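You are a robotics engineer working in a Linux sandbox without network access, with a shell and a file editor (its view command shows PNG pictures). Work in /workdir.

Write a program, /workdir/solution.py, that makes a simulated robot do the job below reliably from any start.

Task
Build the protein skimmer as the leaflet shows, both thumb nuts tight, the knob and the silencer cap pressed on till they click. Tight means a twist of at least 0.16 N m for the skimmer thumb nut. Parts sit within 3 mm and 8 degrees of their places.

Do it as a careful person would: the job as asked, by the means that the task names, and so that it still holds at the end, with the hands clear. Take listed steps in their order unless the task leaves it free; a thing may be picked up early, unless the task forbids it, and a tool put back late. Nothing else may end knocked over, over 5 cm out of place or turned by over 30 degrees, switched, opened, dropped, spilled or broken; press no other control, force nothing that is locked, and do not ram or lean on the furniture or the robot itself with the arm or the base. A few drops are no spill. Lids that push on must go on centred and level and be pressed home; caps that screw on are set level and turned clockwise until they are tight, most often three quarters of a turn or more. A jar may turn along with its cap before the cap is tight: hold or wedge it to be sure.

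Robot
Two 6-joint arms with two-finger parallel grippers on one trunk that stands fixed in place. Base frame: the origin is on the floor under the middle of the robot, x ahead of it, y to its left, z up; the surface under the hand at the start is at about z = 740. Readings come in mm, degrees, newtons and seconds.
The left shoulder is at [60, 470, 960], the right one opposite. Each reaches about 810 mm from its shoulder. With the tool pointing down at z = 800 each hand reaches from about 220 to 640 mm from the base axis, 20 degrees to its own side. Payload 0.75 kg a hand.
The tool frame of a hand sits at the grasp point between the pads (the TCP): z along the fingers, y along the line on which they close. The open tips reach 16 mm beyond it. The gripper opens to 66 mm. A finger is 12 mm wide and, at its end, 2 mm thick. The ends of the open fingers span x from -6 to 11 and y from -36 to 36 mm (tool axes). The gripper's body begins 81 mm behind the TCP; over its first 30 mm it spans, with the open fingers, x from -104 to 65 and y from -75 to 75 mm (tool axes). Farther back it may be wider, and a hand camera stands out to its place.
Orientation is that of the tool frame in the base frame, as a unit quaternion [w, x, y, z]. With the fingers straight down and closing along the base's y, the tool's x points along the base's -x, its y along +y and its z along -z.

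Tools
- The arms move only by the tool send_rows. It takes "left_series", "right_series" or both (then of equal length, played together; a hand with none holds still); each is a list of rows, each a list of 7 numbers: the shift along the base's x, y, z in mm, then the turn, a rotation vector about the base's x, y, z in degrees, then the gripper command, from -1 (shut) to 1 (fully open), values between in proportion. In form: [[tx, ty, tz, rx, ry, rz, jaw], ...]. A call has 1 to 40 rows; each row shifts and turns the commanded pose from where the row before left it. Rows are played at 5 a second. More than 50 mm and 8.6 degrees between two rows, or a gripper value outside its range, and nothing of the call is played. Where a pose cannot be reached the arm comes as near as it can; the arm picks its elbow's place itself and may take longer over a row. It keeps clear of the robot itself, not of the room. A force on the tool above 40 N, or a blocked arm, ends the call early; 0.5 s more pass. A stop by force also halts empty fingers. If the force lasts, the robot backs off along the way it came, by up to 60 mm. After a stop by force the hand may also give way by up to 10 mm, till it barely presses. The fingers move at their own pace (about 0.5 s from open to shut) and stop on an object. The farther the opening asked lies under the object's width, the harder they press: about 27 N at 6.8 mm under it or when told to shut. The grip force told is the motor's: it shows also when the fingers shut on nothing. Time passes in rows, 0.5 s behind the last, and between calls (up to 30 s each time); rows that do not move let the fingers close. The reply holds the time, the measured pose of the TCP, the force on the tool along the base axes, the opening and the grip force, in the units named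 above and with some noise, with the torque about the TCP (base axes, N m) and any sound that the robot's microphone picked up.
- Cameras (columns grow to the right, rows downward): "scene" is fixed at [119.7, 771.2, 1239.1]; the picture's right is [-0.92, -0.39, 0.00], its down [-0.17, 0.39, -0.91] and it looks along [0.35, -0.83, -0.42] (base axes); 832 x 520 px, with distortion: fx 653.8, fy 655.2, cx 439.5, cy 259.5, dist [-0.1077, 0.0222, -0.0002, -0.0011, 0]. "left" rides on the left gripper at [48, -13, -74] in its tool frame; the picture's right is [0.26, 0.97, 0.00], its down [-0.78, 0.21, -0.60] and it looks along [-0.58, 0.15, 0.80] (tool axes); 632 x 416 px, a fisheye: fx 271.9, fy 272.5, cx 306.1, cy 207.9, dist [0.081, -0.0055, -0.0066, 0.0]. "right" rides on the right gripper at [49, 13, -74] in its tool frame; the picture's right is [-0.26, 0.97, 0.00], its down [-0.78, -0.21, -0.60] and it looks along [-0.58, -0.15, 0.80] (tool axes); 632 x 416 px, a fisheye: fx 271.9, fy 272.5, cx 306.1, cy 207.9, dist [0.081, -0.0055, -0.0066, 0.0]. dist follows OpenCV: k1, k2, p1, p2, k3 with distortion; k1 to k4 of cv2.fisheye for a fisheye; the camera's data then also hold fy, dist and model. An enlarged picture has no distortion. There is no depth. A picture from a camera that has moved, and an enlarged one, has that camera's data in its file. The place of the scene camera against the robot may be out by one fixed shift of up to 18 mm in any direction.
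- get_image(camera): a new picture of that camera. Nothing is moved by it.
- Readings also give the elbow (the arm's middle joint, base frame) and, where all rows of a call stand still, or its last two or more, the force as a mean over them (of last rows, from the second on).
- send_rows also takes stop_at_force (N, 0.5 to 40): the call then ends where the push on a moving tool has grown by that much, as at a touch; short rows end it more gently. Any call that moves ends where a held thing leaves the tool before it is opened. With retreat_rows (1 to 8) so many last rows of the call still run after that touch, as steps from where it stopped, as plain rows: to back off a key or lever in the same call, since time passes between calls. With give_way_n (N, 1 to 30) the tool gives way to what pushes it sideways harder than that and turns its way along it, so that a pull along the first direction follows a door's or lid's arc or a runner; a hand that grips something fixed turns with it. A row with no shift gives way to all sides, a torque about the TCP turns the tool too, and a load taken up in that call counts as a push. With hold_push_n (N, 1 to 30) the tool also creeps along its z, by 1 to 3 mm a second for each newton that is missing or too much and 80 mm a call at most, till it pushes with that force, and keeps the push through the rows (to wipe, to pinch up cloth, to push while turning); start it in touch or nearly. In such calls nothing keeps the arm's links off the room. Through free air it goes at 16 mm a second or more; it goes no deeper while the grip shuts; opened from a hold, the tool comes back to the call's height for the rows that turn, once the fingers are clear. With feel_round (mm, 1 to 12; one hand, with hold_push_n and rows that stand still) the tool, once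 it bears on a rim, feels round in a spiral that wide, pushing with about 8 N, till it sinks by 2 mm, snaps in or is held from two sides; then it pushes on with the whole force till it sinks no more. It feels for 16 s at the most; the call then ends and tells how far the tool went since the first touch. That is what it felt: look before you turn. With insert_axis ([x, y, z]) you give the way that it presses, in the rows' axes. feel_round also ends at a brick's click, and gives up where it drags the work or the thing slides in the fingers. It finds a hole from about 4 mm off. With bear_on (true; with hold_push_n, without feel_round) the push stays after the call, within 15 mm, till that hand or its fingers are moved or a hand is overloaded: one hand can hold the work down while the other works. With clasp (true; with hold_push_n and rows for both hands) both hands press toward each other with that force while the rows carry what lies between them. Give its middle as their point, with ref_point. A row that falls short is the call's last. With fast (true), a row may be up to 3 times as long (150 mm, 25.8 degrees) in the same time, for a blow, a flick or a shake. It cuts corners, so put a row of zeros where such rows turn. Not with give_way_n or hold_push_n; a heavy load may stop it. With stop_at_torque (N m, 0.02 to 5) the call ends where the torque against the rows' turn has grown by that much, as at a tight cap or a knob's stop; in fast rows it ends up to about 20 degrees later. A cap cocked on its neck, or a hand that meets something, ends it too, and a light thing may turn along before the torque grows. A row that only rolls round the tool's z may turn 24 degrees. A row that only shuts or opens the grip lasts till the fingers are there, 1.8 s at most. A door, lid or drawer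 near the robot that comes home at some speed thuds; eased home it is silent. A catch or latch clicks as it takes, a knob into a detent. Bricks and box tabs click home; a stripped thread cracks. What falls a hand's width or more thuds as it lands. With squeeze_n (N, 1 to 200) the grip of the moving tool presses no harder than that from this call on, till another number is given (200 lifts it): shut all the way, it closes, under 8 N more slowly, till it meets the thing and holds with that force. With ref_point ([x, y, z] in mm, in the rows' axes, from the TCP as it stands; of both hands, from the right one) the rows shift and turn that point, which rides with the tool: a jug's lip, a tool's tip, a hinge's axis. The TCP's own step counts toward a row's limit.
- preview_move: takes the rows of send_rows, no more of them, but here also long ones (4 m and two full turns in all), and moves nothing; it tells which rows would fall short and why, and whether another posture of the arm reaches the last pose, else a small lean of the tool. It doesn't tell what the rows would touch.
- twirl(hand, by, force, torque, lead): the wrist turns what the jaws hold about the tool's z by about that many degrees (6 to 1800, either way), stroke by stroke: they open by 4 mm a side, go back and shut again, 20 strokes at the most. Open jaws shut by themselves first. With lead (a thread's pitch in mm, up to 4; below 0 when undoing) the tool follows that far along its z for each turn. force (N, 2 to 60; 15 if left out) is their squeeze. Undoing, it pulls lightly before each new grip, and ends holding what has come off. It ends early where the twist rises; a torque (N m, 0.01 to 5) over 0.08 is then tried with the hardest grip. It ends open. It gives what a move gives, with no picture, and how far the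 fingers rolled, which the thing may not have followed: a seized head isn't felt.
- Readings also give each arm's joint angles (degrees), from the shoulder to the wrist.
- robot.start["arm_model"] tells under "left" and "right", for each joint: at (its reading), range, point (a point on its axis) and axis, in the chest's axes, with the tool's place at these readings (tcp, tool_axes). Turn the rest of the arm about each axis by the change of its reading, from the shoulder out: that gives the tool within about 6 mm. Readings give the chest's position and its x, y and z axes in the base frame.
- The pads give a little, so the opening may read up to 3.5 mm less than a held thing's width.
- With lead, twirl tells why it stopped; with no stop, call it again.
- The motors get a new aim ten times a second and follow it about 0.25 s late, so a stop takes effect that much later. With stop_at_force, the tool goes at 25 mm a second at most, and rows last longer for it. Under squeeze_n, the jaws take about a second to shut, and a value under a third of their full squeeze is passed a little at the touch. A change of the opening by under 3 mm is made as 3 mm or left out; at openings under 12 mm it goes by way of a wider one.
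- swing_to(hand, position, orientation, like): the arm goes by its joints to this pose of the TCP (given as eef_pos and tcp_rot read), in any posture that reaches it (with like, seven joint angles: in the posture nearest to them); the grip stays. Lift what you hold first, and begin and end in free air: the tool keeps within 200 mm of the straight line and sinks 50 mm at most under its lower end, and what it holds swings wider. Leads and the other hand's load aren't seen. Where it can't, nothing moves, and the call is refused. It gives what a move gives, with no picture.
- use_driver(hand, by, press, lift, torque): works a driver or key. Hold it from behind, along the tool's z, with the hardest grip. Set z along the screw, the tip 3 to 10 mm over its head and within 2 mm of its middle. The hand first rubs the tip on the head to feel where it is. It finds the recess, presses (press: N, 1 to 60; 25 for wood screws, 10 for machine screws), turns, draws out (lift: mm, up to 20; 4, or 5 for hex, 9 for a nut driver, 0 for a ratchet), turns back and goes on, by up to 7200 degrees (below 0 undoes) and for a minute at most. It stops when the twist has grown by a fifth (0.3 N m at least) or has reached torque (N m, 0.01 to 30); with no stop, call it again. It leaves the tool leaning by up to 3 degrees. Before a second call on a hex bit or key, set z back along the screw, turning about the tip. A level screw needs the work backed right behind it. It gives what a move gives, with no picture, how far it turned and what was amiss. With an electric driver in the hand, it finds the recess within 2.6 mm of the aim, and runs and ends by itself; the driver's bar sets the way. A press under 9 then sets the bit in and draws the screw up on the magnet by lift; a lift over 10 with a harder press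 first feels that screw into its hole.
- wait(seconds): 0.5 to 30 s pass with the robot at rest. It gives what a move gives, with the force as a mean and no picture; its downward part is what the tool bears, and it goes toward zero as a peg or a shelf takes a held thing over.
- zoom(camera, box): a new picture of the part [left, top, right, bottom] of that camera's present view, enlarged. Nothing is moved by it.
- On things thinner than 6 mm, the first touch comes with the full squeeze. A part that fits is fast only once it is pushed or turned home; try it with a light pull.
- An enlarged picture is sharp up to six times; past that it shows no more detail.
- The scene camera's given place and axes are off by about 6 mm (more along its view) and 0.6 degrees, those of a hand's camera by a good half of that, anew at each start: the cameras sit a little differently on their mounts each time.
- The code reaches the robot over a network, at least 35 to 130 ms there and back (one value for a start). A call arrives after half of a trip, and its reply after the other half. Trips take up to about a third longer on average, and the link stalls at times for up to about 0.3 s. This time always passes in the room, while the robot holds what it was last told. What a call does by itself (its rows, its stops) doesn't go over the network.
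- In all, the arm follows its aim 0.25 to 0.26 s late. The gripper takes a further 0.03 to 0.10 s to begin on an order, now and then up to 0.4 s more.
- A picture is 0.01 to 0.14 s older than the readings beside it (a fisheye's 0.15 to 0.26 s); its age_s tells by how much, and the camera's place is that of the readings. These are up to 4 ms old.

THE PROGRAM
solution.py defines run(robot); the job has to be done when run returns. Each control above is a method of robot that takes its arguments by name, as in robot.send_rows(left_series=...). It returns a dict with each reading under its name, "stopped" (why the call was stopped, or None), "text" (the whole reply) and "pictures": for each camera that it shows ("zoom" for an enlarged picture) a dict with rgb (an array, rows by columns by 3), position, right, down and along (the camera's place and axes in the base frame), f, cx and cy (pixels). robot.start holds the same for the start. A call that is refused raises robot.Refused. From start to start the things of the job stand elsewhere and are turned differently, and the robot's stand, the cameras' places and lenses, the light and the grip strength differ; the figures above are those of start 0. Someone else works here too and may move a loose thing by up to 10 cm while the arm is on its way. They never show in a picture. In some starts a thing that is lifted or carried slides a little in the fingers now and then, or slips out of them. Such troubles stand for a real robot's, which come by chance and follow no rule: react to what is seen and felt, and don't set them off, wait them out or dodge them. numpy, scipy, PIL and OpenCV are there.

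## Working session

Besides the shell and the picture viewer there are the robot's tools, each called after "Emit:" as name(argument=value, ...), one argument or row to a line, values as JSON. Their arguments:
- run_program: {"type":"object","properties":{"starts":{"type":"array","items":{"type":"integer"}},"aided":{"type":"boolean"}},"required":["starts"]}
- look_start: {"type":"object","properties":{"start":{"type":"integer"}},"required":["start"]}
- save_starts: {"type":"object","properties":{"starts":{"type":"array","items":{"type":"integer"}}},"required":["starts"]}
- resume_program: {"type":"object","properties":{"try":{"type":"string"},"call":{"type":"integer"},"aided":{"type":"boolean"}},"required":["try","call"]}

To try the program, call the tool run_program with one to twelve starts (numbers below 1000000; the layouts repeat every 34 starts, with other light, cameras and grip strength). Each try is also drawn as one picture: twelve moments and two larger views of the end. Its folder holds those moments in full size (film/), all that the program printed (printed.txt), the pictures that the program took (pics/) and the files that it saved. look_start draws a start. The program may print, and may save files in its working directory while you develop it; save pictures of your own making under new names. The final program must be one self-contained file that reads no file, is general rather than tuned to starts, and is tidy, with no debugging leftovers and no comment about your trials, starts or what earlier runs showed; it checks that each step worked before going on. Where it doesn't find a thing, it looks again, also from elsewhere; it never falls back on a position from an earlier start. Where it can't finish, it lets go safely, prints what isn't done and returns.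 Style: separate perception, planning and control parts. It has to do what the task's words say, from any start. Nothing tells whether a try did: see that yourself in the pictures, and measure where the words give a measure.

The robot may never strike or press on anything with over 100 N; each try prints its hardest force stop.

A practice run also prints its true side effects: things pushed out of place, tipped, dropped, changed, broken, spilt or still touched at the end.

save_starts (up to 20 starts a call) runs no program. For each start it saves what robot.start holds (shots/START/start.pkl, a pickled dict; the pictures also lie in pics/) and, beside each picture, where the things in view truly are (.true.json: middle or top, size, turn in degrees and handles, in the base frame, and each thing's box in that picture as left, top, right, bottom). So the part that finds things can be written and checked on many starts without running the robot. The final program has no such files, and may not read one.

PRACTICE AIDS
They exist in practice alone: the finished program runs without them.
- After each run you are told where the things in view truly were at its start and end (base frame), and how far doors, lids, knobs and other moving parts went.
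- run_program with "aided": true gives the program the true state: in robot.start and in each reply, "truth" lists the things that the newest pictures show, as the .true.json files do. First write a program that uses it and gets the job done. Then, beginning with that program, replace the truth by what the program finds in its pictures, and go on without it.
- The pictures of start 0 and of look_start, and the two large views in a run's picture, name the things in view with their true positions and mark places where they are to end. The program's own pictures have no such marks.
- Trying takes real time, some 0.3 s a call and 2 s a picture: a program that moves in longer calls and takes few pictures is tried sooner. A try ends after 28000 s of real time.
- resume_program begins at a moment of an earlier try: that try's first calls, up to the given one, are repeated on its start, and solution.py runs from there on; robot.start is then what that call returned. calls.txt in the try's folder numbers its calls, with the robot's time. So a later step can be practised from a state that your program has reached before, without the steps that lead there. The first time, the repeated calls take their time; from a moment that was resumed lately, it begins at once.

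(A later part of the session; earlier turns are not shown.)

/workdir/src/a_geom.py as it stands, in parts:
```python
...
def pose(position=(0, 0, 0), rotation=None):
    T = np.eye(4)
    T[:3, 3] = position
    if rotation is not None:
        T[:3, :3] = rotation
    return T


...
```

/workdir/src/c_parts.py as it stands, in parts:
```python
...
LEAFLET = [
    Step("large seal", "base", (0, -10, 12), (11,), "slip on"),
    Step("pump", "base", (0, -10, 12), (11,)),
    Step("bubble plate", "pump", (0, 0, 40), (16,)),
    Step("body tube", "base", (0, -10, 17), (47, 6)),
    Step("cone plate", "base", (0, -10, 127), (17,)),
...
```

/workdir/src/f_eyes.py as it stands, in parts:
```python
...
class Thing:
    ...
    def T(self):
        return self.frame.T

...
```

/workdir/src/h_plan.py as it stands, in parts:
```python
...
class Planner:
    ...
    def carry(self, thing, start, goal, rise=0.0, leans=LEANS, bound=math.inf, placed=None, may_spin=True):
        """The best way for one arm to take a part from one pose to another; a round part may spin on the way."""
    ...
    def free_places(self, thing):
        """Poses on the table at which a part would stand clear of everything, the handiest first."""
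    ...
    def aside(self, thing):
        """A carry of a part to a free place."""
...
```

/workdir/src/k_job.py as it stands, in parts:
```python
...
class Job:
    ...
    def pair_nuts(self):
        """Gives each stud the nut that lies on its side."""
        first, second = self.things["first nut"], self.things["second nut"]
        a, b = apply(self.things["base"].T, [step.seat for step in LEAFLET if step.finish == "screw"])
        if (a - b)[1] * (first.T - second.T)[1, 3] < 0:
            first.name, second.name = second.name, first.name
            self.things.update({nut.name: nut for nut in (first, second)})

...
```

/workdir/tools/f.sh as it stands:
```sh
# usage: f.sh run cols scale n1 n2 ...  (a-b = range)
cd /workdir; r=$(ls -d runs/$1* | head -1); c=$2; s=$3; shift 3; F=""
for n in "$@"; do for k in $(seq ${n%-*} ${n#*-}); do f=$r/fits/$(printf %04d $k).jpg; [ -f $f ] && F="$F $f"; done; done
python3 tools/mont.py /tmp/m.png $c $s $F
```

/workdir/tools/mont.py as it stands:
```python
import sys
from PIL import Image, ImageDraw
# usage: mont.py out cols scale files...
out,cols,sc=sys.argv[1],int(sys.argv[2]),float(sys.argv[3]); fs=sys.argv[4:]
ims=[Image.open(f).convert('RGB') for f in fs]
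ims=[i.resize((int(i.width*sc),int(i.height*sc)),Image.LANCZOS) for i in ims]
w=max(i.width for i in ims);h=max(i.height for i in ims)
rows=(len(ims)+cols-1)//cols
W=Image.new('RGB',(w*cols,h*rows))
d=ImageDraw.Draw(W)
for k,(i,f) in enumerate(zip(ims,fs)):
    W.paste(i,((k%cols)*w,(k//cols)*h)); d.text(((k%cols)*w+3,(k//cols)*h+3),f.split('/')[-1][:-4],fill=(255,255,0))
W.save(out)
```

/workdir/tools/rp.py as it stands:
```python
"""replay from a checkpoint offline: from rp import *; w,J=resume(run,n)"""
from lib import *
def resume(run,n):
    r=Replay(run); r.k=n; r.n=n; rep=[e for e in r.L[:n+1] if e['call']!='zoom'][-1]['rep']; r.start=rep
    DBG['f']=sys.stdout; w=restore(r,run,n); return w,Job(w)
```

Emit:
run_program(
  starts=[34,35,36,38,42,44,45,12,48,51,52,53],
  aided=true,
)

```text
start 34: the program ran to its end; ended at 1882 s after 1388 calls; force stops 0; side effects: none; picture: runs/035_start34/film.png
truly, at the start (base frame, mm): skimmer base middle [492.0, -105.0, 812.0], turned -7.0 degrees; large seal middle [345.0, 172.0, 759.0], turned -68.0 degrees; skimmer pump middle [518.0, 64.0, 768.0], turned -173.0 degrees; bubble plate middle [331.0, -136.0, 746.0], turned -123.0 degrees; body tube middle [400.0, 340.0, 795.0], turned 173.0 degrees; cone plate middle [554.0, 265.0, 765.0], turned -27.0 degrees; outlet pipe middle [648.0, -250.0, 823.0], turned -93.0 degrees; air pipe middle [646.0, -300.0, 820.0], turned -93.0 degrees; air silencer middle [535.0, -296.0, 758.0], turned -121.0 degrees; silencer foam middle [534.0, -372.0, 756.0], turned -167.0 degrees; neck tube middle [427.0, -430.0, 772.0], turned -23.0 degrees; small seal middle [376.0, 98.0, 759.0], turned -68.0 degrees; collection cup middle [356.0, -437.0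, 770.0], turned 93.0 degrees; cup lid middle [434.0, -343.0, 753.0], turned 103.0 degrees; skimmer thumb nut middle [451.0, 13.0, 748.0], turned -155.0 degrees; skimmer thumb nut middle [295.0, -250.0, 748.0], turned -5.0 degrees
truly, at the end (base frame, mm): skimmer base middle [330.0, -61.0, 812.0], turned -88.0 degrees; large seal middle [319.0, -62.0, 754.0], turned -41.0 degrees; skimmer pump middle [319.0, -62.0, 780.0], turned 158.0 degrees; bubble plate middle [319.0, -62.0, 798.0], turned -123.0 degrees; body tube middle [320.0, -61.0, 812.0], turned 131.0 degrees; cone plate middle [332.0, -60.0, 892.0], turned -88.0 degrees; outlet pipe middle [367.0, -106.0, 827.0], turned -67.0 degrees; air pipe middle [363.0, -13.0, 825.0], turned -65.0 degrees; air silencer middle [362.0, -13.0, 903.0], turned -71.0 degrees; neck tube middle [319.0, -60.0, 935.0], turned 25.0 degrees; small seal middle [320.0, -59.0, 967.0], turned -21.0 degrees; collection cup middle [356.0, -437.0, 770.0], turned 93.0 degrees; cup lid middle [434.0, -343.0, 753.0], turned 103.0 degrees; skimmer thumb nut middle [318.0, 4.0, 884.0], turned -70.0 degrees; skimmer thumb nut middle [322.0, -128.0, 884.0], turned -57.0 degrees; level knob middle [367.0, -106.0, 899.0], turned 171.0 degrees
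the body tube is not where it was; looking again
Giving up: the small seal could not be put in its place
Not done: small seal, collection cup, cup lid

start 35: the program ran to its end; ended at 1708 s after 1236 calls; force stops 0; side effects: none; picture: runs/035_start35/film.png
truly, at the start (base frame, mm): skimmer base middle [538.0, 33.0, 812.0], turned 89.0 degrees; large seal middle [343.0, 234.0, 759.0], turned -98.0 degrees; skimmer pump middle [427.0, 19.0, 768.0], turned -123.0 degrees; bubble plate middle [466.0, 225.0, 746.0], turned 18.0 degrees; body tube middle [493.0, 356.0, 795.0], turned 18.0 degrees; cone plate middle [646.0, 242.0, 765.0], turned 177.0 degrees; outlet pipe middle [479.0, -130.0, 823.0], turned -84.0 degrees; air pipe middle [484.0, -180.0, 820.0], turned -84.0 degrees; air silencer middle [627.0, -241.0, 758.0], turned 152.0 degrees; silencer foam middle [365.0, -65.0, 756.0], turned -29.0 degrees; neck tube middle [315.0, -149.0, 772.0], turned -115.0 degrees; small seal middle [332.0, 154.0, 759.0], turned -98.0 degrees; collection cup middle [372.0, -363.0, 770.0], turned -115.0 degrees; cup lid middle [376.0, -235.0, 753.0], turned -63.0 degrees; skimmer thumb nut middle [427.0, 105.0, 748.0], turned -161.0 degrees; skimmer thumb nut middle [321.0, -40.0, 748.0], turned 97.0 degrees
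truly, at the end (base frame, mm): skimmer base middle [317.0, -3.0, 812.0], turned 87.0 degrees; large seal middle [326.0, -3.0, 754.0], turned -47.0 degrees; skimmer pump middle [327.0, -5.0, 780.0], turned 129.0 degrees; bubble plate middle [327.0, -5.0, 798.0], turned -19.0 degrees; body tube middle [328.0, -4.0, 812.0], turned -76.0 degrees; cone plate middle [315.0, -4.0, 892.0], turned 86.0 degrees; outlet pipe middle [285.0, 45.0, 827.0], turned -59.0 degrees; air pipe middle [279.0, -47.0, 825.0], turned -57.0 degrees; air silencer middle [280.0, -48.0, 903.0], turned -168.0 degrees; silencer foam middle [281.0, -49.0, 917.0], turned -24.0 degrees; neck tube middle [328.0, -4.0, 935.0], turned -137.0 degrees; small seal middle [329.0, -2.0, 968.0], turned -34.0 degrees; collection cup middle [372.0, -363.0, 770.0], turned -115.0 degrees; cup lid middle [376.0, -235.0, 753.0], turned -63.0 degrees; skimmer thumb nut middle [331.0, 62.0, 884.0], turned -173.0 degrees; skimmer thumb nut middle [324.0, -70.0, 884.0], turned -23.0 degrees
Giving up: the small seal could not be put in its place
Not done: small seal, collection cup, cup lid

start 36: the program ran to its end; ended at 1702 s after 1223 calls; force stops 0; side effects: none; picture: runs/035_start36/film.png
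truly, at the start (base frame, mm): skimmer base middle [423.0, 88.0, 812.0], turned 178.0 degrees; large seal middle [319.0, 308.0, 759.0], turned -77.0 degrees; skimmer pump middle [622.0, 27.0, 768.0], turned 52.0 degrees; bubble plate middle [466.0, 322.0, 746.0], turned 40.0 degrees; body tube middle [624.0, 325.0, 795.0], turned 111.0 degrees; cone plate middle [587.0, 172.0, 765.0], turned -86.0 degrees; outlet pipe middle [581.0, -107.0, 823.0], turned -91.0 degrees; air pipe middle [581.0, -157.0, 820.0], turned -91.0 degrees; air silencer middle [618.0, -306.0, 758.0], turned -5.0 degrees; silencer foam middle [440.0, -79.0, 756.0], turned -165.0 degrees; neck tube middle [489.0, -98.0, 772.0], turned 68.0 degrees; small seal middle [337.0, 229.0, 759.0], turned -77.0 degrees; collection cup middle [495.0, -332.0, 770.0], turned 146.0 degrees; cup lid middle [308.0, -137.0, 753.0], turned 81.0 degrees; skimmer thumb nut middle [542.0, -36.0, 748.0], turned -125.0 degrees; skimmer thumb nut middle [429.0, -214.0, 748.0], turned 154.0 degrees
truly, at the end (base frame, mm): skimmer base middle [354.0, 17.0, 812.0], turned -120.0 degrees; large seal middle [345.0, 22.0, 754.0], turned -76.0 degrees; skimmer pump middle [346.0, 21.0, 780.0], turned 67.0 degrees; bubble plate middle [345.0, 21.0, 798.0], turned -18.0 degrees; body tube middle [345.0, 21.0, 812.0], turned 66.0 degrees; cone plate middle [357.0, 15.0, 892.0], turned -120.0 degrees; outlet pipe middle [362.0, -41.0, 827.0], turned -53.0 degrees; air pipe middle [408.0, 38.0, 824.0], turned -85.0 degrees; air silencer middle [408.0, 38.0, 903.0], turned 40.0 degrees; silencer foam middle [407.0, 37.0, 917.0], turned 108.0 degrees; neck tube middle [345.0, 21.0, 935.0], turned 85.0 degrees; small seal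 middle [345.0, 22.0, 920.0], turned -40.0 degrees; collection cup middle [345.0, 22.0, 952.0], turned 147.0 degrees; cup lid middle [345.0, 21.0, 992.0], turned 22.0 degrees; skimmer thumb nut middle [379.0, 79.0, 884.0], turned 156.0 degrees; skimmer thumb nut middle [312.0, -35.0, 884.0], turned 172.0 degrees
The skimmer is built.

start 38: the program ran to its end; ended at 2027 s after 1386 calls; force stops 1, the hardest at 40 N; side effects: none; picture: runs/035_start38/film.png
truly, at the start (base frame, mm): skimmer base middle [593.0, 61.0, 812.0], turned 92.0 degrees; large seal middle [323.0, 344.0, 759.0], turned -97.0 degrees; skimmer pump middle [504.0, 401.0, 768.0], turned 90.0 degrees; bubble plate middle [416.0, 470.0, 746.0], turned -135.0 degrees; body tube middle [418.0, 144.0, 795.0], turned 92.0 degrees; cone plate middle [554.0, 273.0, 765.0], turned 15.0 degrees; outlet pipe middle [574.0, -106.0, 823.0], turned -116.0 degrees; air pipe middle [552.0, -150.0, 820.0], turned -116.0 degrees; air silencer middle [333.0, -314.0, 758.0], turned -175.0 degrees; silencer foam middle [402.0, 50.0, 756.0], turned 96.0 degrees; neck tube middle [337.0, -44.0, 772.0], turned 142.0 degrees; small seal middle [312.0, 265.0, 759.0], turned -97.0 degrees; collection cup middle [432.0, -242.0, 770.0], turned -98.0 degrees; cup lid middle [315.0, -237.0, 753.0], turned -51.0 degrees; skimmer thumb nut middle [398.0, 363.0, 748.0], turned 2.0 degrees; skimmer thumb nut middle [305.0, 189.0, 748.0], turned -110.0 degrees
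truly, at the end (base frame, mm): skimmer base middle [314.0, 3.0, 812.0], turned 86.0 degrees; large seal middle [324.0, 3.0, 754.0], turned -51.0 degrees; skimmer pump middle [324.0, 2.0, 780.0], turned 41.0 degrees; bubble plate middle [325.0, 2.0, 798.0], turned 162.0 degrees; body tube middle [324.0, 3.0, 812.0], turned 103.0 degrees; cone plate middle [312.0, 3.0, 892.0], turned 86.0 degrees; outlet pipe middle [281.0, 52.0, 827.0], turned -100.0 degrees; air pipe middle [275.0, -40.0, 825.0], turned -70.0 degrees; air silencer middle [274.0, -40.0, 903.0], turned -150.0 degrees; silencer foam middle [275.0, -40.0, 917.0], turned 122.0 degrees; neck tube middle [324.0, 2.0, 935.0], turned 139.0 degrees; small seal middle [324.0, 2.0, 920.0], turned -15.0 degrees; collection cup middle [324.0, 2.0, 952.0], turned -71.0 degrees; cup lid middle [324.0, 2.0, 989.0], turned 35.0 degrees; skimmer thumb nut middle [329.0, 69.0, 884.0], turned -51.0 degrees; skimmer thumb nut middle [320.0, -63.0, 884.0], turned -149.0 degrees
stopped in row 4 (left hand): the force on the tool passed its limit at 40 N (the readings are from after the stop); the commanded pose is now the measured one; looking again
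the large seal is not between the fingers; looking again
the right hand met something; looking again
the right hand met something; looking again
the right hand met something; looking again
the right hand met something; looking again
The skimmer is built.

start 42: the program ran to its end; ended at 1293 s after 887 calls; force stops 0; side effects: none; picture: runs/035_start42/film.png
truly, at the start (base frame, mm): skimmer base middle [505.0, 9.0, 812.0], turned 92.0 degrees; large seal middle [378.0, 337.0, 759.0], turned -84.0 degrees; skimmer pump middle [484.0, 206.0, 768.0], turned 29.0 degrees; bubble plate middle [571.0, 200.0, 746.0], turned -146.0 degrees; body tube middle [380.0, 68.0, 795.0], turned 175.0 degrees; cone plate middle [590.0, 340.0, 765.0], turned 97.0 degrees; outlet pipe middle [565.0, -172.0, 823.0], turned -89.0 degrees; air pipe middle [566.0, -222.0, 820.0], turned -89.0 degrees; air silencer middle [395.0, -118.0, 758.0], turned 36.0 degrees; silencer foam middle [385.0, -424.0, 756.0], turned -123.0 degrees; neck tube middle [592.0, -364.0, 772.0], turned 165.0 degrees; small seal middle [386.0, 258.0, 759.0], turned -84.0 degrees; collection cup middle [403.0, -209.0, 770.0], turned 159.0 degrees; cup lid middle [336.0, -44.0, 753.0], turned -5.0 degrees; skimmer thumb nut middle [624.0, 47.0, 748.0], turned -76.0 degrees; skimmer thumb nut middle [618.0, -51.0, 748.0], turned 118.0 degrees
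truly, at the end (base frame, mm): skimmer base middle [295.0, -202.0, 821.0], turned 87.0 degrees; large seal middle [304.0, -206.0, 770.0], turned -47.0 degrees; skimmer pump middle [484.0, 206.0, 768.0], turned 29.0 degrees; bubble plate middle [571.0, 200.0, 746.0], turned -146.0 degrees; body tube middle [452.0, -304.0, 795.0], turned 115.0 degrees; cone plate middle [590.0, 340.0, 765.0], turned 97.0 degrees; outlet pipe middle [565.0, -172.0, 823.0], turned -89.0 degrees; air pipe middle [566.0, -222.0, 820.0], turned -89.0 degrees; air silencer middle [513.0, -385.0, 758.0], turned 66.0 degrees; silencer foam middle [385.0, -424.0, 756.0], turned -123.0 degrees; neck tube middle [592.0, -364.0, 772.0], turned 165.0 degrees; small seal middle [386.0, 258.0, 759.0], turned -84.0 degrees; collection cup middle [403.0, -209.0, 770.0], turned 159.0 degrees; cup lid middle [534.0, -483.0, 753.0], turned -65.0 degrees; skimmer thumb nut middle [624.0, 47.0, 748.0], turned -76.0 degrees; skimmer thumb nut middle [618.0, -51.0, 748.0], turned 118.0 degrees
the large seal is not between the fingers; looking again
the large seal is not between the fingers; looking again
the large seal is not between the fingers; looking again
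the large seal is not between the fingers; looking again
the large seal is not between the fingers; looking again
the base is not seen where it should be; looking again
not found: base; looking again
not found: base; looking again
not found: base; looking again
not found: base; looking again
Giving up: the large seal could not be put in its place
Not done: large seal, pump, bubble plate, body tube, cone plate, first nut, second nut, air pipe, outlet pipe, silencer, knob, foam, silencer cap, neck tube, small seal, collection cup, cup lid

start 44: the program ran to its end; ended at 584 s after 468 calls; force stops 0; side effects: none; picture: runs/035_start44/film.png
truly, at the start (base frame, mm): skimmer base middle [484.0, -45.0, 812.0], turned -86.0 degrees; large seal middle [312.0, 216.0, 759.0], turned -81.0 degrees; skimmer pump middle [369.0, -95.0, 768.0], turned -62.0 degrees; bubble plate middle [467.0, 128.0, 746.0], turned -158.0 degrees; body tube middle [532.0, 301.0, 795.0], turned 147.0 degrees; cone plate middle [577.0, 160.0, 765.0], turned -87.0 degrees; outlet pipe middle [580.0, -247.0, 823.0], turned -90.0 degrees; air pipe middle [580.0, -297.0, 820.0], turned -90.0 degrees; air silencer middle [542.0, -184.0, 758.0], turned 29.0 degrees; silencer foam middle [296.0, -255.0, 756.0], turned -43.0 degrees; neck tube middle [409.0, -337.0, 772.0], turned 120.0 degrees; small seal middle [325.0, 137.0, 759.0], turned -81.0 degrees; collection cup middle [734.0, -395.0, 770.0], turned 99.0 degrees; cup lid middle [376.0, -482.0, 753.0], turned 147.0 degrees; skimmer thumb nut middle [638.0, -45.0, 748.0], turned 82.0 degrees; skimmer thumb nut middle [355.0, -197.0, 748.0], turned 144.0 degrees
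truly, at the end (base frame, mm): skimmer base middle [333.0, -15.0, 812.0], turned -88.0 degrees; large seal middle [323.0, -16.0, 754.0], turned -44.0 degrees; skimmer pump middle [323.0, -15.0, 780.0], turned -45.0 degrees; bubble plate middle [323.0, -14.0, 798.0], turned 177.0 degrees; body tube middle [323.0, -16.0, 812.0], turned 103.0 degrees; cone plate middle [336.0, -15.0, 892.0], turned -88.0 degrees; outlet pipe middle [580.0, -247.0, 823.0], turned -90.0 degrees; air pipe middle [580.0, -297.0, 820.0], turned -90.0 degrees; air silencer middle [542.0, -184.0, 758.0], turned 29.0 degrees; silencer foam middle [296.0, -255.0, 756.0], turned -43.0 degrees; neck tube middle [409.0, -337.0, 772.0], turned 120.0 degrees; small seal middle [325.0, 137.0, 759.0], turned -81.0 degrees; collection cup middle [734.0, -395.0, 770.0], turned 99.0 degrees; cup lid middle [376.0, -482.0, 753.0], turned 147.0 degrees; skimmer thumb nut middle [638.0, -45.0, 748.0], turned 82.0 degrees; skimmer thumb nut middle [355.0, -197.0, 748.0], turned 144.0 degrees
no hand can carry the first nut; looking again
no hand can carry the first nut; looking again
no hand can carry the first nut; looking again
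no hand can carry the first nut; looking again
no hand can carry the first nut; looking again
no hand can carry the first nut; looking again
no hand can carry the first nut; looking again
no hand can carry the first nut; looking again
no hand can carry the first nut; looking again
no hand can carry the first nut; looking again
no hand can carry the first nut; looking again
no hand can carry the first nut; looking again
Giving up: the first nut could not be put in its place
Not done: first nut, second nut, air pipe, outlet pipe, silencer, knob, foam, silencer cap, neck tube, small seal, collection cup, cup lid

start 45: the program ran to its end; ended at 901 s after 585 calls; force stops 0; side effects: none; picture: runs/035_start45/film.png
truly, at the start (base frame, mm): skimmer base middle [402.0, -51.0, 812.0], turned 89.0 degrees; large seal middle [340.0, 182.0, 759.0], turned -91.0 degrees; skimmer pump middle [426.0, 163.0, 768.0], turned 7.0 degrees; bubble plate middle [582.0, 59.0, 746.0], turned 68.0 degrees; body tube middle [333.0, 357.0, 795.0], turned 63.0 degrees; cone plate middle [615.0, 275.0, 765.0], turned -26.0 degrees; outlet pipe middle [542.0, -196.0, 823.0], turned -89.0 degrees; air pipe middle [543.0, -246.0, 820.0], turned -89.0 degrees; air silencer middle [632.0, -262.0, 758.0], turned -33.0 degrees; silencer foam middle [712.0, -352.0, 756.0], turned 12.0 degrees; neck tube middle [412.0, -182.0, 772.0], turned -68.0 degrees; small seal middle [338.0, 102.0, 759.0], turned -91.0 degrees; collection cup middle [480.0, -395.0, 770.0], turned 13.0 degrees; cup lid middle [544.0, -76.0, 753.0], turned -122.0 degrees; skimmer thumb nut middle [468.0, 104.0, 748.0], turned -131.0 degrees; skimmer thumb nut middle [657.0, -96.0, 748.0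], turned -65.0 degrees
truly, at the end (base frame, mm): skimmer base middle [320.0, -41.0, 812.0], turned -92.0 degrees; large seal middle [311.0, -41.0, 755.0], turned -47.0 degrees; skimmer pump middle [310.0, -40.0, 780.0], turned -7.0 degrees; bubble plate middle [310.0, -40.0, 798.0], turned 79.0 degrees; body tube middle [311.0, -40.0, 812.0], turned 18.0 degrees; cone plate middle [324.0, -40.0, 892.0], turned -91.0 degrees; outlet pipe middle [542.0, -196.0, 823.0], turned -89.0 degrees; air pipe middle [543.0, -246.0, 820.0], turned -89.0 degrees; air silencer middle [632.0, -262.0, 758.0], turned -33.0 degrees; silencer foam middle [712.0, -352.0, 756.0], turned 12.0 degrees; neck tube middle [516.0, -486.0, 772.0], turned -128.0 degrees; small seal middle [338.0, 102.0, 759.0], turned -91.0 degrees; collection cup middle [480.0, -395.0, 770.0], turned 13.0 degrees; cup lid middle [544.0, -76.0, 753.0], turned -122.0 degrees; skimmer thumb nut middle [312.0, 26.0, 884.0], turned -155.0 degrees; skimmer thumb nut middle [657.0, -96.0, 748.0], turned -65.0 degrees
no hand can carry the second nut; looking again
no hand can carry the second nut; looking again
no hand can carry the second nut; looking again
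no hand can carry the second nut; looking again
no hand can carry the second nut; looking again
no hand can carry the second nut; looking again
no hand can carry the second nut; looking again
no hand can carry the second nut; looking again
no hand can carry the second nut; looking again
no hand can carry the second nut; looking again
no hand can carry the second nut; looking again
no hand can carry the second nut; looking again
Giving up: the second nut could not be put in its place
Not done: second nut, air pipe, outlet pipe, silencer, knob, foam, silencer cap, neck tube, small seal, collection cup, cup lid

start 12: the program ran to its end; ended at 1899 s after 1314 calls; force stops 0; side effects: none; picture: runs/035_start12/film.png
truly, at the start (base frame, mm): skimmer base middle [469.0, 65.0, 812.0], turned -2.0 degrees; large seal middle [315.0, 354.0, 759.0], turned -95.0 degrees; skimmer pump middle [415.0, 377.0, 768.0], turned -162.0 degrees; bubble plate middle [558.0, 518.0, 746.0], turned -124.0 degrees; body tube middle [414.0, 190.0, 795.0], turned -159.0 degrees; cone plate middle [583.0, 339.0, 765.0], turned -113.0 degrees; outlet pipe middle [592.0, -55.0, 823.0], turned -90.0 degrees; air pipe middle [591.0, -105.0, 820.0], turned -90.0 degrees; air silencer middle [561.0, -189.0, 766.0], turned -179.0 degrees; silencer foam middle [305.0, 40.0, 756.0], turned -39.0 degrees; neck tube middle [517.0, -60.0, 772.0], turned 6.0 degrees; small seal middle [307.0, 275.0, 759.0], turned -95.0 degrees; collection cup middle [479.0, -142.0, 770.0], turned 61.0 degrees; cup lid middle [339.0, -206.0, 753.0], turned 130.0 degrees; skimmer thumb nut middle [397.0, -73.0, 748.0], turned 77.0 degrees; skimmer thumb nut middle [291.0, 94.0, 748.0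], turned -117.0 degrees
truly, at the end (base frame, mm): skimmer base middle [366.0, -4.0, 812.0], turned -120.0 degrees; large seal middle [358.0, 2.0, 754.0], turned -74.0 degrees; skimmer pump middle [358.0, 1.0, 780.0], turned 124.0 degrees; bubble plate middle [358.0, 1.0, 798.0], turned 143.0 degrees; body tube middle [357.0, 1.0, 812.0], turned -174.0 degrees; cone plate middle [368.0, -5.0, 892.0], turned -120.0 degrees; outlet pipe middle [374.0, -62.0, 827.0], turned -66.0 degrees; air pipe middle [420.0, 18.0, 824.0], turned -85.0 degrees; air silencer middle [420.0, 18.0, 903.0], turned -133.0 degrees; silencer foam middle [420.0, 19.0, 917.0], turned -132.0 degrees; neck tube middle [357.0, 1.0, 935.0], turned 21.0 degrees; small seal middle [357.0, 1.0, 920.0], turned 123.0 degrees; collection cup middle [357.0, 0.0, 952.0], turned 76.0 degrees; cup lid middle [357.0, 0.0, 989.0], turned 86.0 degrees; skimmer thumb nut middle [325.0, -57.0, 884.0], turned 60.0 degrees; skimmer thumb nut middle [390.0, 58.0, 884.0], turned -5.0 degrees
The skimmer is built.

start 48: the program ran to its end; ended at 1800 s after 1289 calls; force stops 0; side effects: none; picture: runs/035_start48/film.png
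truly, at the start (base frame, mm): skimmer base middle [450.0, 48.0, 812.0], turned 93.0 degrees; large seal middle [317.0, 287.0, 759.0], turned -79.0 degrees; skimmer pump middle [586.0, -63.0, 768.0], turned -138.0 degrees; bubble plate middle [438.0, 210.0, 746.0], turned 34.0 degrees; body tube middle [440.0, 348.0, 795.0], turned -101.0 degrees; cone plate middle [592.0, 221.0, 765.0], turned -84.0 degrees; outlet pipe middle [568.0, -151.0, 823.0], turned -85.0 degrees; air pipe middle [572.0, -201.0, 820.0], turned -85.0 degrees; air silencer middle [654.0, -233.0, 758.0], turned 118.0 degrees; silencer foam middle [309.0, 138.0, 756.0], turned 102.0 degrees; neck tube middle [449.0, -114.0, 772.0], turned 103.0 degrees; small seal middle [332.0, 208.0, 759.0], turned -79.0 degrees; collection cup middle [367.0, -422.0, 770.0], turned 92.0 degrees; cup lid middle [428.0, -206.0, 753.0], turned -74.0 degrees; skimmer thumb nut middle [595.0, 87.0, 748.0], turned 58.0 degrees; skimmer thumb nut middle [328.0, -208.0, 748.0], turned 173.0 degrees
truly, at the end (base frame, mm): skimmer base middle [350.0, 0.0, 812.0], turned -63.0 degrees; large seal middle [341.0, -4.0, 754.0], turned -11.0 degrees; skimmer pump middle [341.0, -4.0, 780.0], turned -111.0 degrees; bubble plate middle [342.0, -4.0, 798.0], turned 30.0 degrees; body tube middle [342.0, -4.0, 812.0], turned -150.0 degrees; cone plate middle [353.0, 1.0, 892.0], turned -63.0 degrees; outlet pipe middle [403.0, -25.0, 827.0], turned -57.0 degrees; air pipe middle [361.0, 57.0, 825.0], turned -58.0 degrees; air silencer middle [362.0, 58.0, 903.0], turned 167.0 degrees; silencer foam middle [363.0, 58.0, 917.0], turned 149.0 degrees; neck tube middle [341.0, -5.0, 935.0], turned 57.0 degrees; small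 seal middle [341.0, -5.0, 920.0], turned -54.0 degrees; collection cup middle [341.0, -6.0, 952.0], turned 75.0 degrees; cup lid middle [341.0, -6.0, 989.0], turned -46.0 degrees; skimmer thumb nut middle [311.0, 55.0, 884.0], turned -73.0 degrees; skimmer thumb nut middle [371.0, -63.0, 884.0], turned 132.0 degrees
the large seal is not between the fingers; looking again
stopped in row 3 (left hand): the held thing left the tool; the commanded pose is now the measured one; looking again
the right hand met something; looking again
Not done: small seal

start 51: the program ran to its end; ended at 1704 s after 1261 calls; force stops 0; side effects: none; picture: runs/035_start51/film.png
truly, at the start (base frame, mm): skimmer base middle [460.0, -67.0, 812.0], turned -95.0 degrees; large seal middle [311.0, 140.0, 759.0], turned -82.0 degrees; skimmer pump middle [636.0, -56.0, 768.0], turned -174.0 degrees; bubble plate middle [431.0, 166.0, 746.0], turned 35.0 degrees; body tube middle [376.0, 324.0, 795.0], turned -38.0 degrees; cone plate middle [564.0, 168.0, 765.0], turned -95.0 degrees; outlet pipe middle [487.0, -225.0, 823.0], turned -67.0 degrees; air pipe middle [507.0, -271.0, 820.0], turned -67.0 degrees; air silencer middle [552.0, -352.0, 766.0], turned 29.0 degrees; silencer foam middle [554.0, -431.0, 756.0], turned 84.0 degrees; neck tube middle [412.0, -493.0, 772.0], turned 45.0 degrees; small seal middle [322.0, 61.0, 759.0], turned -82.0 degrees; collection cup middle [389.0, -298.0, 770.0], turned 86.0 degrees; cup lid middle [482.0, -441.0, 753.0], turned 172.0 degrees; skimmer thumb nut middle [574.0, -135.0, 748.0], turned 94.0 degrees; skimmer thumb nut middle [325.0, -101.0, 748.0], turned -109.0 degrees
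truly, at the end (base frame, mm): skimmer base middle [327.0, -82.0, 812.0], turned -90.0 degrees; large seal middle [317.0, -82.0, 754.0], turned -97.0 degrees; skimmer pump middle [318.0, -81.0, 780.0], turned -24.0 degrees; bubble plate middle [318.0, -81.0, 798.0], turned 20.0 degrees; body tube middle [317.0, -81.0, 812.0], turned -111.0 degrees; cone plate middle [330.0, -81.0, 892.0], turned -90.0 degrees; outlet pipe middle [363.0, -128.0, 827.0], turned -66.0 degrees; air pipe middle [363.0, -35.0, 825.0], turned -45.0 degrees; air silencer middle [364.0, -34.0, 903.0], turned 30.0 degrees; neck tube middle [317.0, -82.0, 935.0], turned 106.0 degrees; small seal middle [317.0, -82.0, 920.0], turned -14.0 degrees; collection cup middle [317.0, -82.0, 952.0], turned 118.0 degrees; cup lid middle [317.0, -82.0, 989.0], turned -130.0 degrees; skimmer thumb nut middle [318.0, -148.0, 884.0], turned 101.0 degrees; skimmer thumb nut middle [317.0, -16.0, 884.0], turned 50.0 degrees; level knob middle [363.0, -128.0, 899.0], turned 69.0 degrees
stopped in row 4 (left hand): the held thing left the tool; the commanded pose is now the measured one; looking again
the fingers met something at the second nut; looking again
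The skimmer is built.

start 52: the program ran to its end; ended at 828 s after 610 calls; force stops 0; side effects: none; picture: runs/035_start52/film.png
truly, at the start (base frame, mm): skimmer base middle [492.0, 43.0, 812.0], turned -89.0 degrees; large seal middle [325.0, 259.0, 759.0], turned -80.0 degrees; skimmer pump middle [323.0, 95.0, 768.0], turned 48.0 degrees; bubble plate middle [428.0, 207.0, 746.0], turned 159.0 degrees; body tube middle [355.0, 455.0, 795.0], turned 165.0 degrees; cone plate middle [570.0, 284.0, 765.0], turned -80.0 degrees; outlet pipe middle [603.0, -158.0, 823.0], turned -88.0 degrees; air pipe middle [606.0, -208.0, 820.0], turned -88.0 degrees; air silencer middle [565.0, -359.0, 758.0], turned -67.0 degrees; silencer foam middle [376.0, -221.0, 756.0], turned 113.0 degrees; neck tube middle [493.0, -268.0, 772.0], turned -72.0 degrees; small seal middle [339.0, 180.0, 759.0], turned -80.0 degrees; collection cup middle [448.0, -170.0, 770.0], turned -126.0 degrees; cup lid middle [313.0, -319.0, 753.0], turned -179.0 degrees; skimmer thumb nut middle [341.0, -80.0, 748.0], turned -81.0 degrees; skimmer thumb nut middle [296.0, -226.0, 748.0], turned -99.0 degrees
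truly, at the end (base frame, mm): skimmer base middle [330.0, 0.0, 812.0], turned -89.0 degrees; large seal middle [320.0, 0.0, 754.0], turned -52.0 degrees; skimmer pump middle [320.0, 1.0, 780.0], turned 48.0 degrees; bubble plate middle [320.0, 1.0, 798.0], turned 144.0 degrees; body tube middle [320.0, 0.0, 812.0], turned 63.0 degrees; cone plate middle [333.0, 0.0, 892.0], turned -89.0 degrees; outlet pipe middle [603.0, -158.0, 823.0], turned -88.0 degrees; air pipe middle [606.0, -208.0, 820.0], turned -88.0 degrees; air silencer middle [565.0, -359.0, 758.0], turned -67.0 degrees; silencer foam middle [376.0, -221.0, 756.0], turned 113.0 degrees; neck tube middle [493.0, -268.0, 772.0], turned -72.0 degrees; small seal middle [339.0, 180.0, 759.0], turned -80.0 degrees; collection cup middle [448.0, -170.0, 770.0], turned -126.0 degrees; cup lid middle [313.0, -319.0, 753.0], turned -179.0 degrees; skimmer thumb nut middle [481.0, -358.0, 748.0], turned -127.0 degrees; skimmer thumb nut middle [296.0, -226.0, 748.0], turned -99.0 degrees
the bubble plate is not where it was; looking again
no hand can carry the first nut; looking again
no hand can carry the first nut; looking again
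no hand can carry the first nut; looking again
no hand can carry the first nut; looking again
no hand can carry the first nut; looking again
no hand can carry the first nut; looking again
no hand can carry the first nut; looking again
no hand can carry the first nut; looking again
no hand can carry the first nut; looking again
no hand can carry the first nut; looking again
no hand can carry the first nut; looking again
no hand can carry the first nut; looking again
Giving up: the first nut could not be put in its place
Not done: first nut, second nut, air pipe, outlet pipe, silencer, knob, foam, silencer cap, neck tube, small seal, collection cup, cup lid

start 53: the program ran to its end; ended at 1850 s after 1367 calls; force stops 0; side effects: none; picture: runs/035_start53/film.png
truly, at the start (base frame, mm): skimmer base middle [449.0, 26.0, 812.0], turned -91.0 degrees; large seal middle [331.0, 295.0, 759.0], turned -83.0 degrees; skimmer pump middle [372.0, 454.0, 768.0], turned 19.0 degrees; bubble plate middle [446.0, 164.0, 746.0], turned 17.0 degrees; body tube middle [474.0, 351.0, 795.0], turned 74.0 degrees; cone plate middle [625.0, 252.0, 765.0], turned 145.0 degrees; outlet pipe middle [614.0, -146.0, 823.0], turned -84.0 degrees; air pipe middle [619.0, -196.0, 820.0], turned -84.0 degrees; air silencer middle [379.0, -340.0, 758.0], turned -97.0 degrees; silencer foam middle [609.0, 20.0, 756.0], turned -167.0 degrees; neck tube middle [501.0, -332.0, 772.0], turned 104.0 degrees; small seal middle [340.0, 216.0, 759.0], turned -83.0 degrees; collection cup middle [566.0, -54.0, 770.0], turned 92.0 degrees; cup lid middle [397.0, -130.0, 753.0], turned -37.0 degrees; skimmer thumb nut middle [300.0, 0.0, 748.0], turned -98.0 degrees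; skimmer thumb nut middle [294.0, -189.0, 748.0], turned 114.0 degrees
truly, at the end (base frame, mm): skimmer base middle [329.0, 3.0, 812.0], turned -92.0 degrees; large seal middle [319.0, 3.0, 754.0], turned -49.0 degrees; skimmer pump middle [320.0, 4.0, 780.0], turned -42.0 degrees; bubble plate middle [320.0, 4.0, 798.0], turned 1.0 degrees; body tube middle [319.0, 3.0, 812.0], turned 59.0 degrees; cone plate middle [333.0, 3.0, 892.0], turned -92.0 degrees; outlet pipe middle [364.0, -44.0, 827.0], turned -57.0 degrees; air pipe middle [366.0, 48.0, 825.0], turned -68.0 degrees; air silencer middle [365.0, 47.0, 903.0], turned 21.0 degrees; neck tube middle [319.0, 4.0, 935.0], turned 149.0 degrees; small seal middle [317.0, 6.0, 967.0], turned -164.0 degrees; collection cup middle [566.0, -54.0, 770.0], turned 92.0 degrees; cup lid middle [445.0, -202.0, 753.0], turned -37.0 degrees; skimmer thumb nut middle [321.0, 69.0, 884.0], turned -95.0 degrees; skimmer thumb nut middle [318.0, -63.0, 884.0], turned 64.0 degrees; level knob middle [364.0, -44.0, 899.0], turned -142.0 degrees
the silencer cap is not seen where it should be; looking again
Giving up: the small seal could not be put in its place
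Not done: small seal, collection cup, cup lid
```

```bash
cd /workdir; cat > /tmp/t.py <<'EOF'
import sys; sys.path.insert(0,'/workdir/tools')
from rp import *
import re
for run,name in (('035_start44','first nut'),('035_start45','second nut'),('035_start52','first nut')):
    n=[int(l.split()[0]) for l in open(f'/workdir/runs/{run}/dbg.txt') if 'CHECKPOINT' in l][-1]
    w,J=resume(run,n)
    if name=='first nut': J.pair_nuts()
    t=w.things[name]; step=[s for s in LEAFLET if s.part==name][0]; goal=w.things['base'].T@pose(step.seat)
    print(run,t.T[:3,3],t.T[:3,2],goal[:3,3])
    P=J.planner; c=P.aside(t); print('aside',c.cost)
    for k,place in zip(range(3),P.free_places(t)):
        print(place[:3,3],P.carry(t,place,goal,23,[0]).cost,P.carry(t,t.T,place).cost)
EOF
python3 /tmp/t.py; for k in 34 35 36 38 42 44 45 12 48 51 52 53; do echo "== $k"; grep "BAD\|FITTED .* seal\|PUSHED .* seal" runs/035_start$k/dbg.txt | cut -c1-90 | sed 's/^[0-9]* [0-9]*|//; s/ seal//; s/False//; s/FITTED//; s/  */ /g' | head -8 | tr '\n' ';'; echo; done
```

```text
035_start44 [643.3  -52.68 740.  ] [0. 0. 1.] [326.43  46.01 874.98]
aside 4.57837637370416
[ 450. -160.  740.] inf 4.9295341362016005
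[430. 180. 740.] 0.13514057279265357 inf
[470. 240. 740.] 0.13513916808418971 inf
035_start45 [667.65 -87.53 740.  ] [0. 0. 1.] [ 319.47 -102.39  875.02]
aside inf
[ 450. -160.  740.] 0.14383952870149783 inf
[450. 200. 740.] inf inf
[490. 280. 740.] inf inf
035_start52 [ 303.28 -227.07  740.  ] [0. 0. 1.] [328.67  64.   875.03]
aside 0.5707287714508198
[ 330. -160.  740.] inf 0.5707287714508198
[ 530. -440.  740.] inf 0.0022567248276620664
[ 430. -300.  740.] inf 0.002254833099755869
== 34
 BAD large; large [ 0.05 -2.11 7.58] tilt 7.5 ; large [ 0.32 -2.24 8.56] tilt 4.4 ; large [ 0.53 -1.13 9.25] tilt 1.8 ; PUSHED large [ 0.46 -0.46 0.26] tilt 1.4 True to 1.2; small [ 0.32 -0.2 45.59] tilt 13.9 ; small [ 0.87 0.13 45.15] tilt 21.8 ; small [ 1.41 -0.06 45.95] tilt 19.9 ;
== 35
 BAD large; large [-0.4 1.07 8.54] tilt 1.6 ; PUSHED large [0.36 0.94 0.09] tilt 0.2 True to 0.4; BAD small; small [ 0.26 0.77 46.44] tilt 12.7 ; small [ 0.58 1.04 46.83] tilt 11.6 ; small [ 0.65 0.77 47.17] tilt 12.1 ; small [ 0.56 1.23 47.29] tilt 10.3 ;
== 36
 large [0.09 0.23 9.38] tilt 0.6 ; PUSHED large [-0.48 -0.35 0.13] tilt 0.1 True to 0.5; BAD small; small [-0.13 0.48 48.84] tilt 3.3 ; PUSHED small [-0.26 0.77 -0.01] tilt 0.2 True to -0.1;
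== 38
 BAD large; large [-1.13 -1.44 6.96] tilt 9.3 ; large [-1.51 -1.16 8.64] tilt 3.7 ; PUSHED large [-1.42 -0.46 8.8 ] tilt 2.1 to 9.0; PUSHED large [-0.74 0.21 0.15] tilt 0.2 True to 0.3; small [-0.33 -0.35 48.71] tilt 0.8 ; PUSHED small [-0.44 0.94 0.05] tilt 0.9 True to 0.2;
== 42
 BAD large; large [-1.4 -1.06 6.61] tilt 11.1 ; large [1.1 0.5 6.15] tilt 10.7 ;
== 44
 large [ 0.29 -0.57 9.46] tilt 0.3 ; PUSHED large [ 0.53 -0.18 0.15] tilt 0.0 True to 0.1;
== 45
 large [-0.52 -0.25 9.22] tilt 0.7 ; PUSHED large [0.25 0.41 0.12] tilt 0.1 True to -0.0;
== 12
 large [-1.2 0.21 9.17] tilt 0.7 ; PUSHED large [-0.99 -0.17 0.07] tilt 0.1 True to 0.7; small [-0.42 0.38 47.24] tilt 2.4 ; PUSHED small [ 0.23 -0.04 17.45] tilt 9.6 to 17.5; PUSHED small [-0.58 -0.5 -0.09] tilt 0.8 to 4.7; PUSHED small [-0.44 -0.58 -0.17] tilt 0.8 True to 0.6;
== 48
 BAD large; large [-3. -0.38 7.3 ] tilt 11.1 ; large [-0.87 0.14 7.69] tilt 6.1 ; PUSHED large [ 0.19 -0.62 0.19] tilt 0.0 True to 0.4; small [-0.14 0.15 48.16] tilt 1.3 ; PUSHED small [ 0.02 -0.11 -0.23] tilt 0.8 True to 0.4;
== 51
 large [ 0.01 -1.15 8.9 ] tilt 1.8 ; PUSHED large [ 0.34 -0.67 8.57] tilt 1.5 to 9.0; PUSHED large [ 0.36 -0.23 0.2 ] tilt 0.1 True to 0.2; BAD small; small [ 0.1 1.04 45.99] tilt 0.3 ; PUSHED small [-0.14 0.59 -0.19] tilt 0.1 True to 0.2;
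== 52
 BAD large; large [-1.47 0.75 6.81] tilt 10.0 ; large [ 2.01 -0.82 8.72] tilt 4.5 ; PUSHED large [ 1.68 -0.61 8.78] tilt 3.6 to 9.2; PUSHED large [ 1.37 -0.29 8.76] tilt 3.2 to 8.9; PUSHED large [ 1.14 -0.07 8.5 ] tilt 2.7 to 8.4; PUSHED large [0.71 0.15 8.33] tilt 3.3 to 7.9; PUSHED large [ 0.23 -0.15 0.1 ] tilt 0.1 True to 0.2;
== 53
 BAD large; large [ 1.77 -0.4 6.9 ] tilt 9.9 ; large [ 1.03 -0.53 7.49] tilt 8.1 ; large [ 0.21 -0.34 8.78] tilt 2.6 ; PUSHED large [-0.34 -0.29 0.11] tilt 0.1 True to 0.6; small [-0.35 3.16 45.19] tilt 29.7 ; small [ 0.07 3.52 45.42] tilt 29.0 ; small [-0.08 3.41 45.35] tilt 28.7 ;
```

```bash
cd /workdir && for k in 34 53; do echo "== $k"; grep -v "   fit\|sink" runs/035_start$k/dbg.txt | awk '/CHECKPOINT 14/{p=1} p' | head -24 | cut -c1-110; done; for k in 38 12 48; do echo "== $k"; grep -v "   fit\|sink" runs/035_start$k/dbg.txt | awk '/CHECKPOINT 14/{p=1} /push small/{p=0} p' | tail -5 | cut -c1-110; done
```

```text
== 34
1094 1525| CHECKPOINT 14 small seal
1094 1525| pick small seal left lean 20 cost 4.7
1103 1541|   at [-0.3   0.23 -0.48  0.01  0.03  0.26]
1104 1543|   width 4.2
1113 1557|   measured [-2.06 -0.59 64.06] tilt 0.6 F [  6.2 -13.5   2.5]
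1115 1560|   aligned [0. 0.] [ 0.55  0.6  50.35]
1116 1561|   landed [ 0.39  0.52 49.66] [  8.6 -15.2   3.3]
1117 1562|   pushed 1 [ 0.73  0.5  49.2 ] [ 3.3 -4.5  8.5]
1118 1563|   pushed 3 [ 0.23  0.93 49.12] [-1.3  5.2  4.9]
1120 1565|   aligned [-0.45 -0.76] [-1.31 -0.85 51.02]
1121 1566|   landed [ 0.92 -0.01 49.19] [ 2.5 -5.1  7.9]
1122 1567|   pushed 1 [ 1.6  -0.46 49.06] [ 5.2 -6.6 10.9]
1125 1568|   measured [ 1.24  0.64 49.12] tilt 1.7 F [ 5.3 -6.5 10.3]
1129 1573|   aligned [-1.09 -0.67] [-2.43  1.18 50.03]
1130 1574|   landed [ 0.26 -0.84 50.81] [-0.5 -2.   5.3]
1131 1575|   pushed 1 [-0.2  -0.41 50.45] [-0.7  6.8  2.4]
1132 1576|   pushed 3 [-0.3  -0.03 50.13] [ 5.2 -7.7  9.3]
1134 1578|   aligned [-1.53 -0.27] [-0.88 -0.69 51.51]
1135 1579|   landed [-1.44 -0.15 50.59] [  7.3 -15.4   2.6]
1136 1580|   pushed 1 [-0.69 -0.82 49.96] [ 3.2 -6.7  8.7]
1137 1582|   pushed 3 [-1.14 -0.89 49.87] [ 4.9 -8.4 11.8]
1140 1583|   measured [-0.93 -0.84 49.77] tilt 0.5 F [ 4.8 -7.4 10.7]
1142 1586|   aligned [-1.11  0.26] [-0.26  0.2  50.85]
1143 1587|   landed [-1.73 -0.85 50.47] [  7.4 -14.7   2.1]
== 53
1091 1524| CHECKPOINT 14 small seal
1091 1524| pick small seal left lean 0 cost 3.2
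1103 1540|   at [-0.57  0.5  -0.59  0.2   0.17  0.08]
1104 1541|   width 4.3
1113 1556|   measured [ 0.33 -0.71 65.86] tilt 0.7 F [-5.2 11.4 -3.4]
1114 1558|   aligned [0. 0.] [ 0.54 -0.18 53.56]
1115 1560|   landed [ 0.43 -0.25 49.35] [ 2.2 -5.5  4.3]
1116 1561|   pushed 1 [ 0.35 -0.12 49.24] [-3.1  3.9  5. ]
1117 1562|   pushed 3 [ 0.37 -0.08 49.28] [-2.4  3.   7.3]
1121 1565|   aligned [-0.72  0.38] [-0.36  1.   53.51]
1122 1567|   landed [-0.19 -0.3  49.06] [  7.4 -16.2   3.1]
1123 1568|   pushed 1 [-0.21  0.36 49.4 ] [-5.5 10.4  1.5]
1124 1569|   pushed 3 [-0.31  0.37 49.35] [ 2.  -2.5  8.5]
1127 1570|   measured [-0.34 -0.27 49.34] tilt 0.2 F [ 1.1 -3.7  7.9]
1128 1572|   aligned [-0.57  1.06] [-0.35  0.76 52.14]
1129 1574|   landed [-0.99 -0.61 49.24] [  8.1 -15.5   2.3]
1130 1575|   pushed 1 [-1.32  0.72 49.78] [-7.1 14.8 -0.1]
1131 1576|   pushed 3 [-1.22 -0.32 49.09] [ 5.3 -8.5 11.8]
1134 1578|   aligned [-0.13  1.65] [-0.24  1.54 51.34]
1135 1580|   landed [-0.08  0.66 49.18] [  8.3 -15.7   3. ]
1136 1581|   pushed 1 [ 0.15  0.43 49.07] [-6.3  9.8  2. ]
1137 1582|   pushed 3 [-0.61  1.53 49.2 ] [-1.9  5.2  5.8]
1140 1583|   measured [-0.02  1.27 48.88] tilt 0.3 F [-2.4  4.4  6.1]
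1141 1585|   aligned [0.89 1.24] [ 0.5   0.52 53.21]
== 38
1239 1841|   landed [ 0.14  0.19 48.72] [  8.8 -17.8   3.2]
1240 1842|   pushed 1 [-0.08  0.36 48.84] [ 3.7 -8.5  2. ]
1241 1843|   pushed 3 [ 0.25  0.06 48.71] [-5.9  9.4  2.3]
1244 1844|   measured [-0.03 -0.26 48.71] tilt 0.7 F [-4.9  9.2  2. ]
1249 1849| FITTED small seal [-0.33 -0.35 48.71] tilt 0.8 False
== 12
1127 1649|   landed [ 0.88 -0.02 49.71] [  9.8 -16.7   3.5]
1128 1650|   pushed 1 [ 0.72  0.23 49.22] [ 6.7 -9.4 11.7]
1129 1651|   pushed 3 [ 0.76  0.23 49.31] [-1.8  4.6  4.6]
1132 1652|   measured [ 0.78  0.3  48.75] tilt 0.4 F [-1.6  4.7  4.5]
1137 1657| FITTED small seal [-0.42  0.38 47.24] tilt 2.4 False
== 48
1103 1556|   landed [-0.88 -0.04 50.76] [  7.2 -11.3   1.7]
1104 1557|   pushed 1 [-0.77  0.43 48.85] [ 2.2 -1.6  3.9]
1105 1558|   pushed 3 [-0.89  1.02 48.45] [ 5.1 -6.1 10.6]
1108 1559|   measured [-0.43  0.1  48.26] tilt 0.9 F [ 3.8 -5.4 11.4]
1113 1564| FITTED small seal [-0.14  0.15 48.16] tilt 1.3 False
```

```bash
cd /workdir && for k in 34 53; do echo "== $k"; grep -v "   fit\|sink" runs/035_start$k/dbg.txt | awk '/CHECKPOINT 14/{p=1} p' | grep -B5 -A6 -m1 "FITTED" | cut -c1-110; done; n=$(grep -m1 "FITTED small" runs/035_start53/dbg.txt | cut -d' ' -f1); sh tools/f.sh 035_start53 3 0.8 1126 1127 $((n-6)) $((n-5)) $((n-1)) $n
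```

```text
== 34
1162 1606|   aligned [-0.76  1.19] [-1.11  1.06 52.01]
1163 1607|   landed [-0.13  0.63 48.68] [ 3.6 -6.3  7.4]
1164 1608|   pushed 1 [-0.37  1.02 48.25] [-0.4  0.8  3.4]
1165 1609|   pushed 3 [-0.43  1.21 48.24] [-5.3 11.3  1.2]
1168 1610|   measured [-0.    1.44 48.53] tilt 1.4 F [-5.  11.7  0.5]
1173 1615| FITTED small seal [ 0.32 -0.2  45.59] tilt 13.9 False
1173 1615| straighten small seal right
1184 1635|   at [ 0.05 -0.65 -0.11 -0.09  0.04  0.  ]
1185 1636|   width 4.4
1187 1639|   levelled [-2.04 -0.67 48.39] [7.9 8.2 3.4]
1192 1642| FITTED small seal [ 0.87  0.13 45.15] tilt 21.8 False
1192 1642| straighten small seal left
== 53
1145 1590|   aligned [ 0.53 -0.42] [ 0.98 -0.56 52.33]
1146 1591|   landed [ 1.4  -1.23 49.08] [  6.2 -11.2   1.6]
1147 1592|   pushed 1 [ 1.25 -0.94 48.44] [ 3.4 -7.3 13. ]
1148 1593|   pushed 3 [ 1.25 -1.08 48.4 ] [-1.5  0.3  8. ]
1151 1594|   measured [ 0.82 -0.92 48.54] tilt 0.6 F [-2.2  0.6  8.5]
1156 1599| FITTED small seal [-0.35  3.16 45.19] tilt 29.7 False
1156 1599| straighten small seal right
1165 1617|   at [-0.48 -0.21 -0.39 -0.26 -0.12  0.24]
1166 1618|   width 4.3
1168 1622|   levelled [ 3.85 -5.73 53.2 ] [ 3.5  4.5 11.8]
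1173 1626| FITTED small seal [ 0.07  3.52 45.42] tilt 29.0 False
1173 1626| straighten small seal right
```

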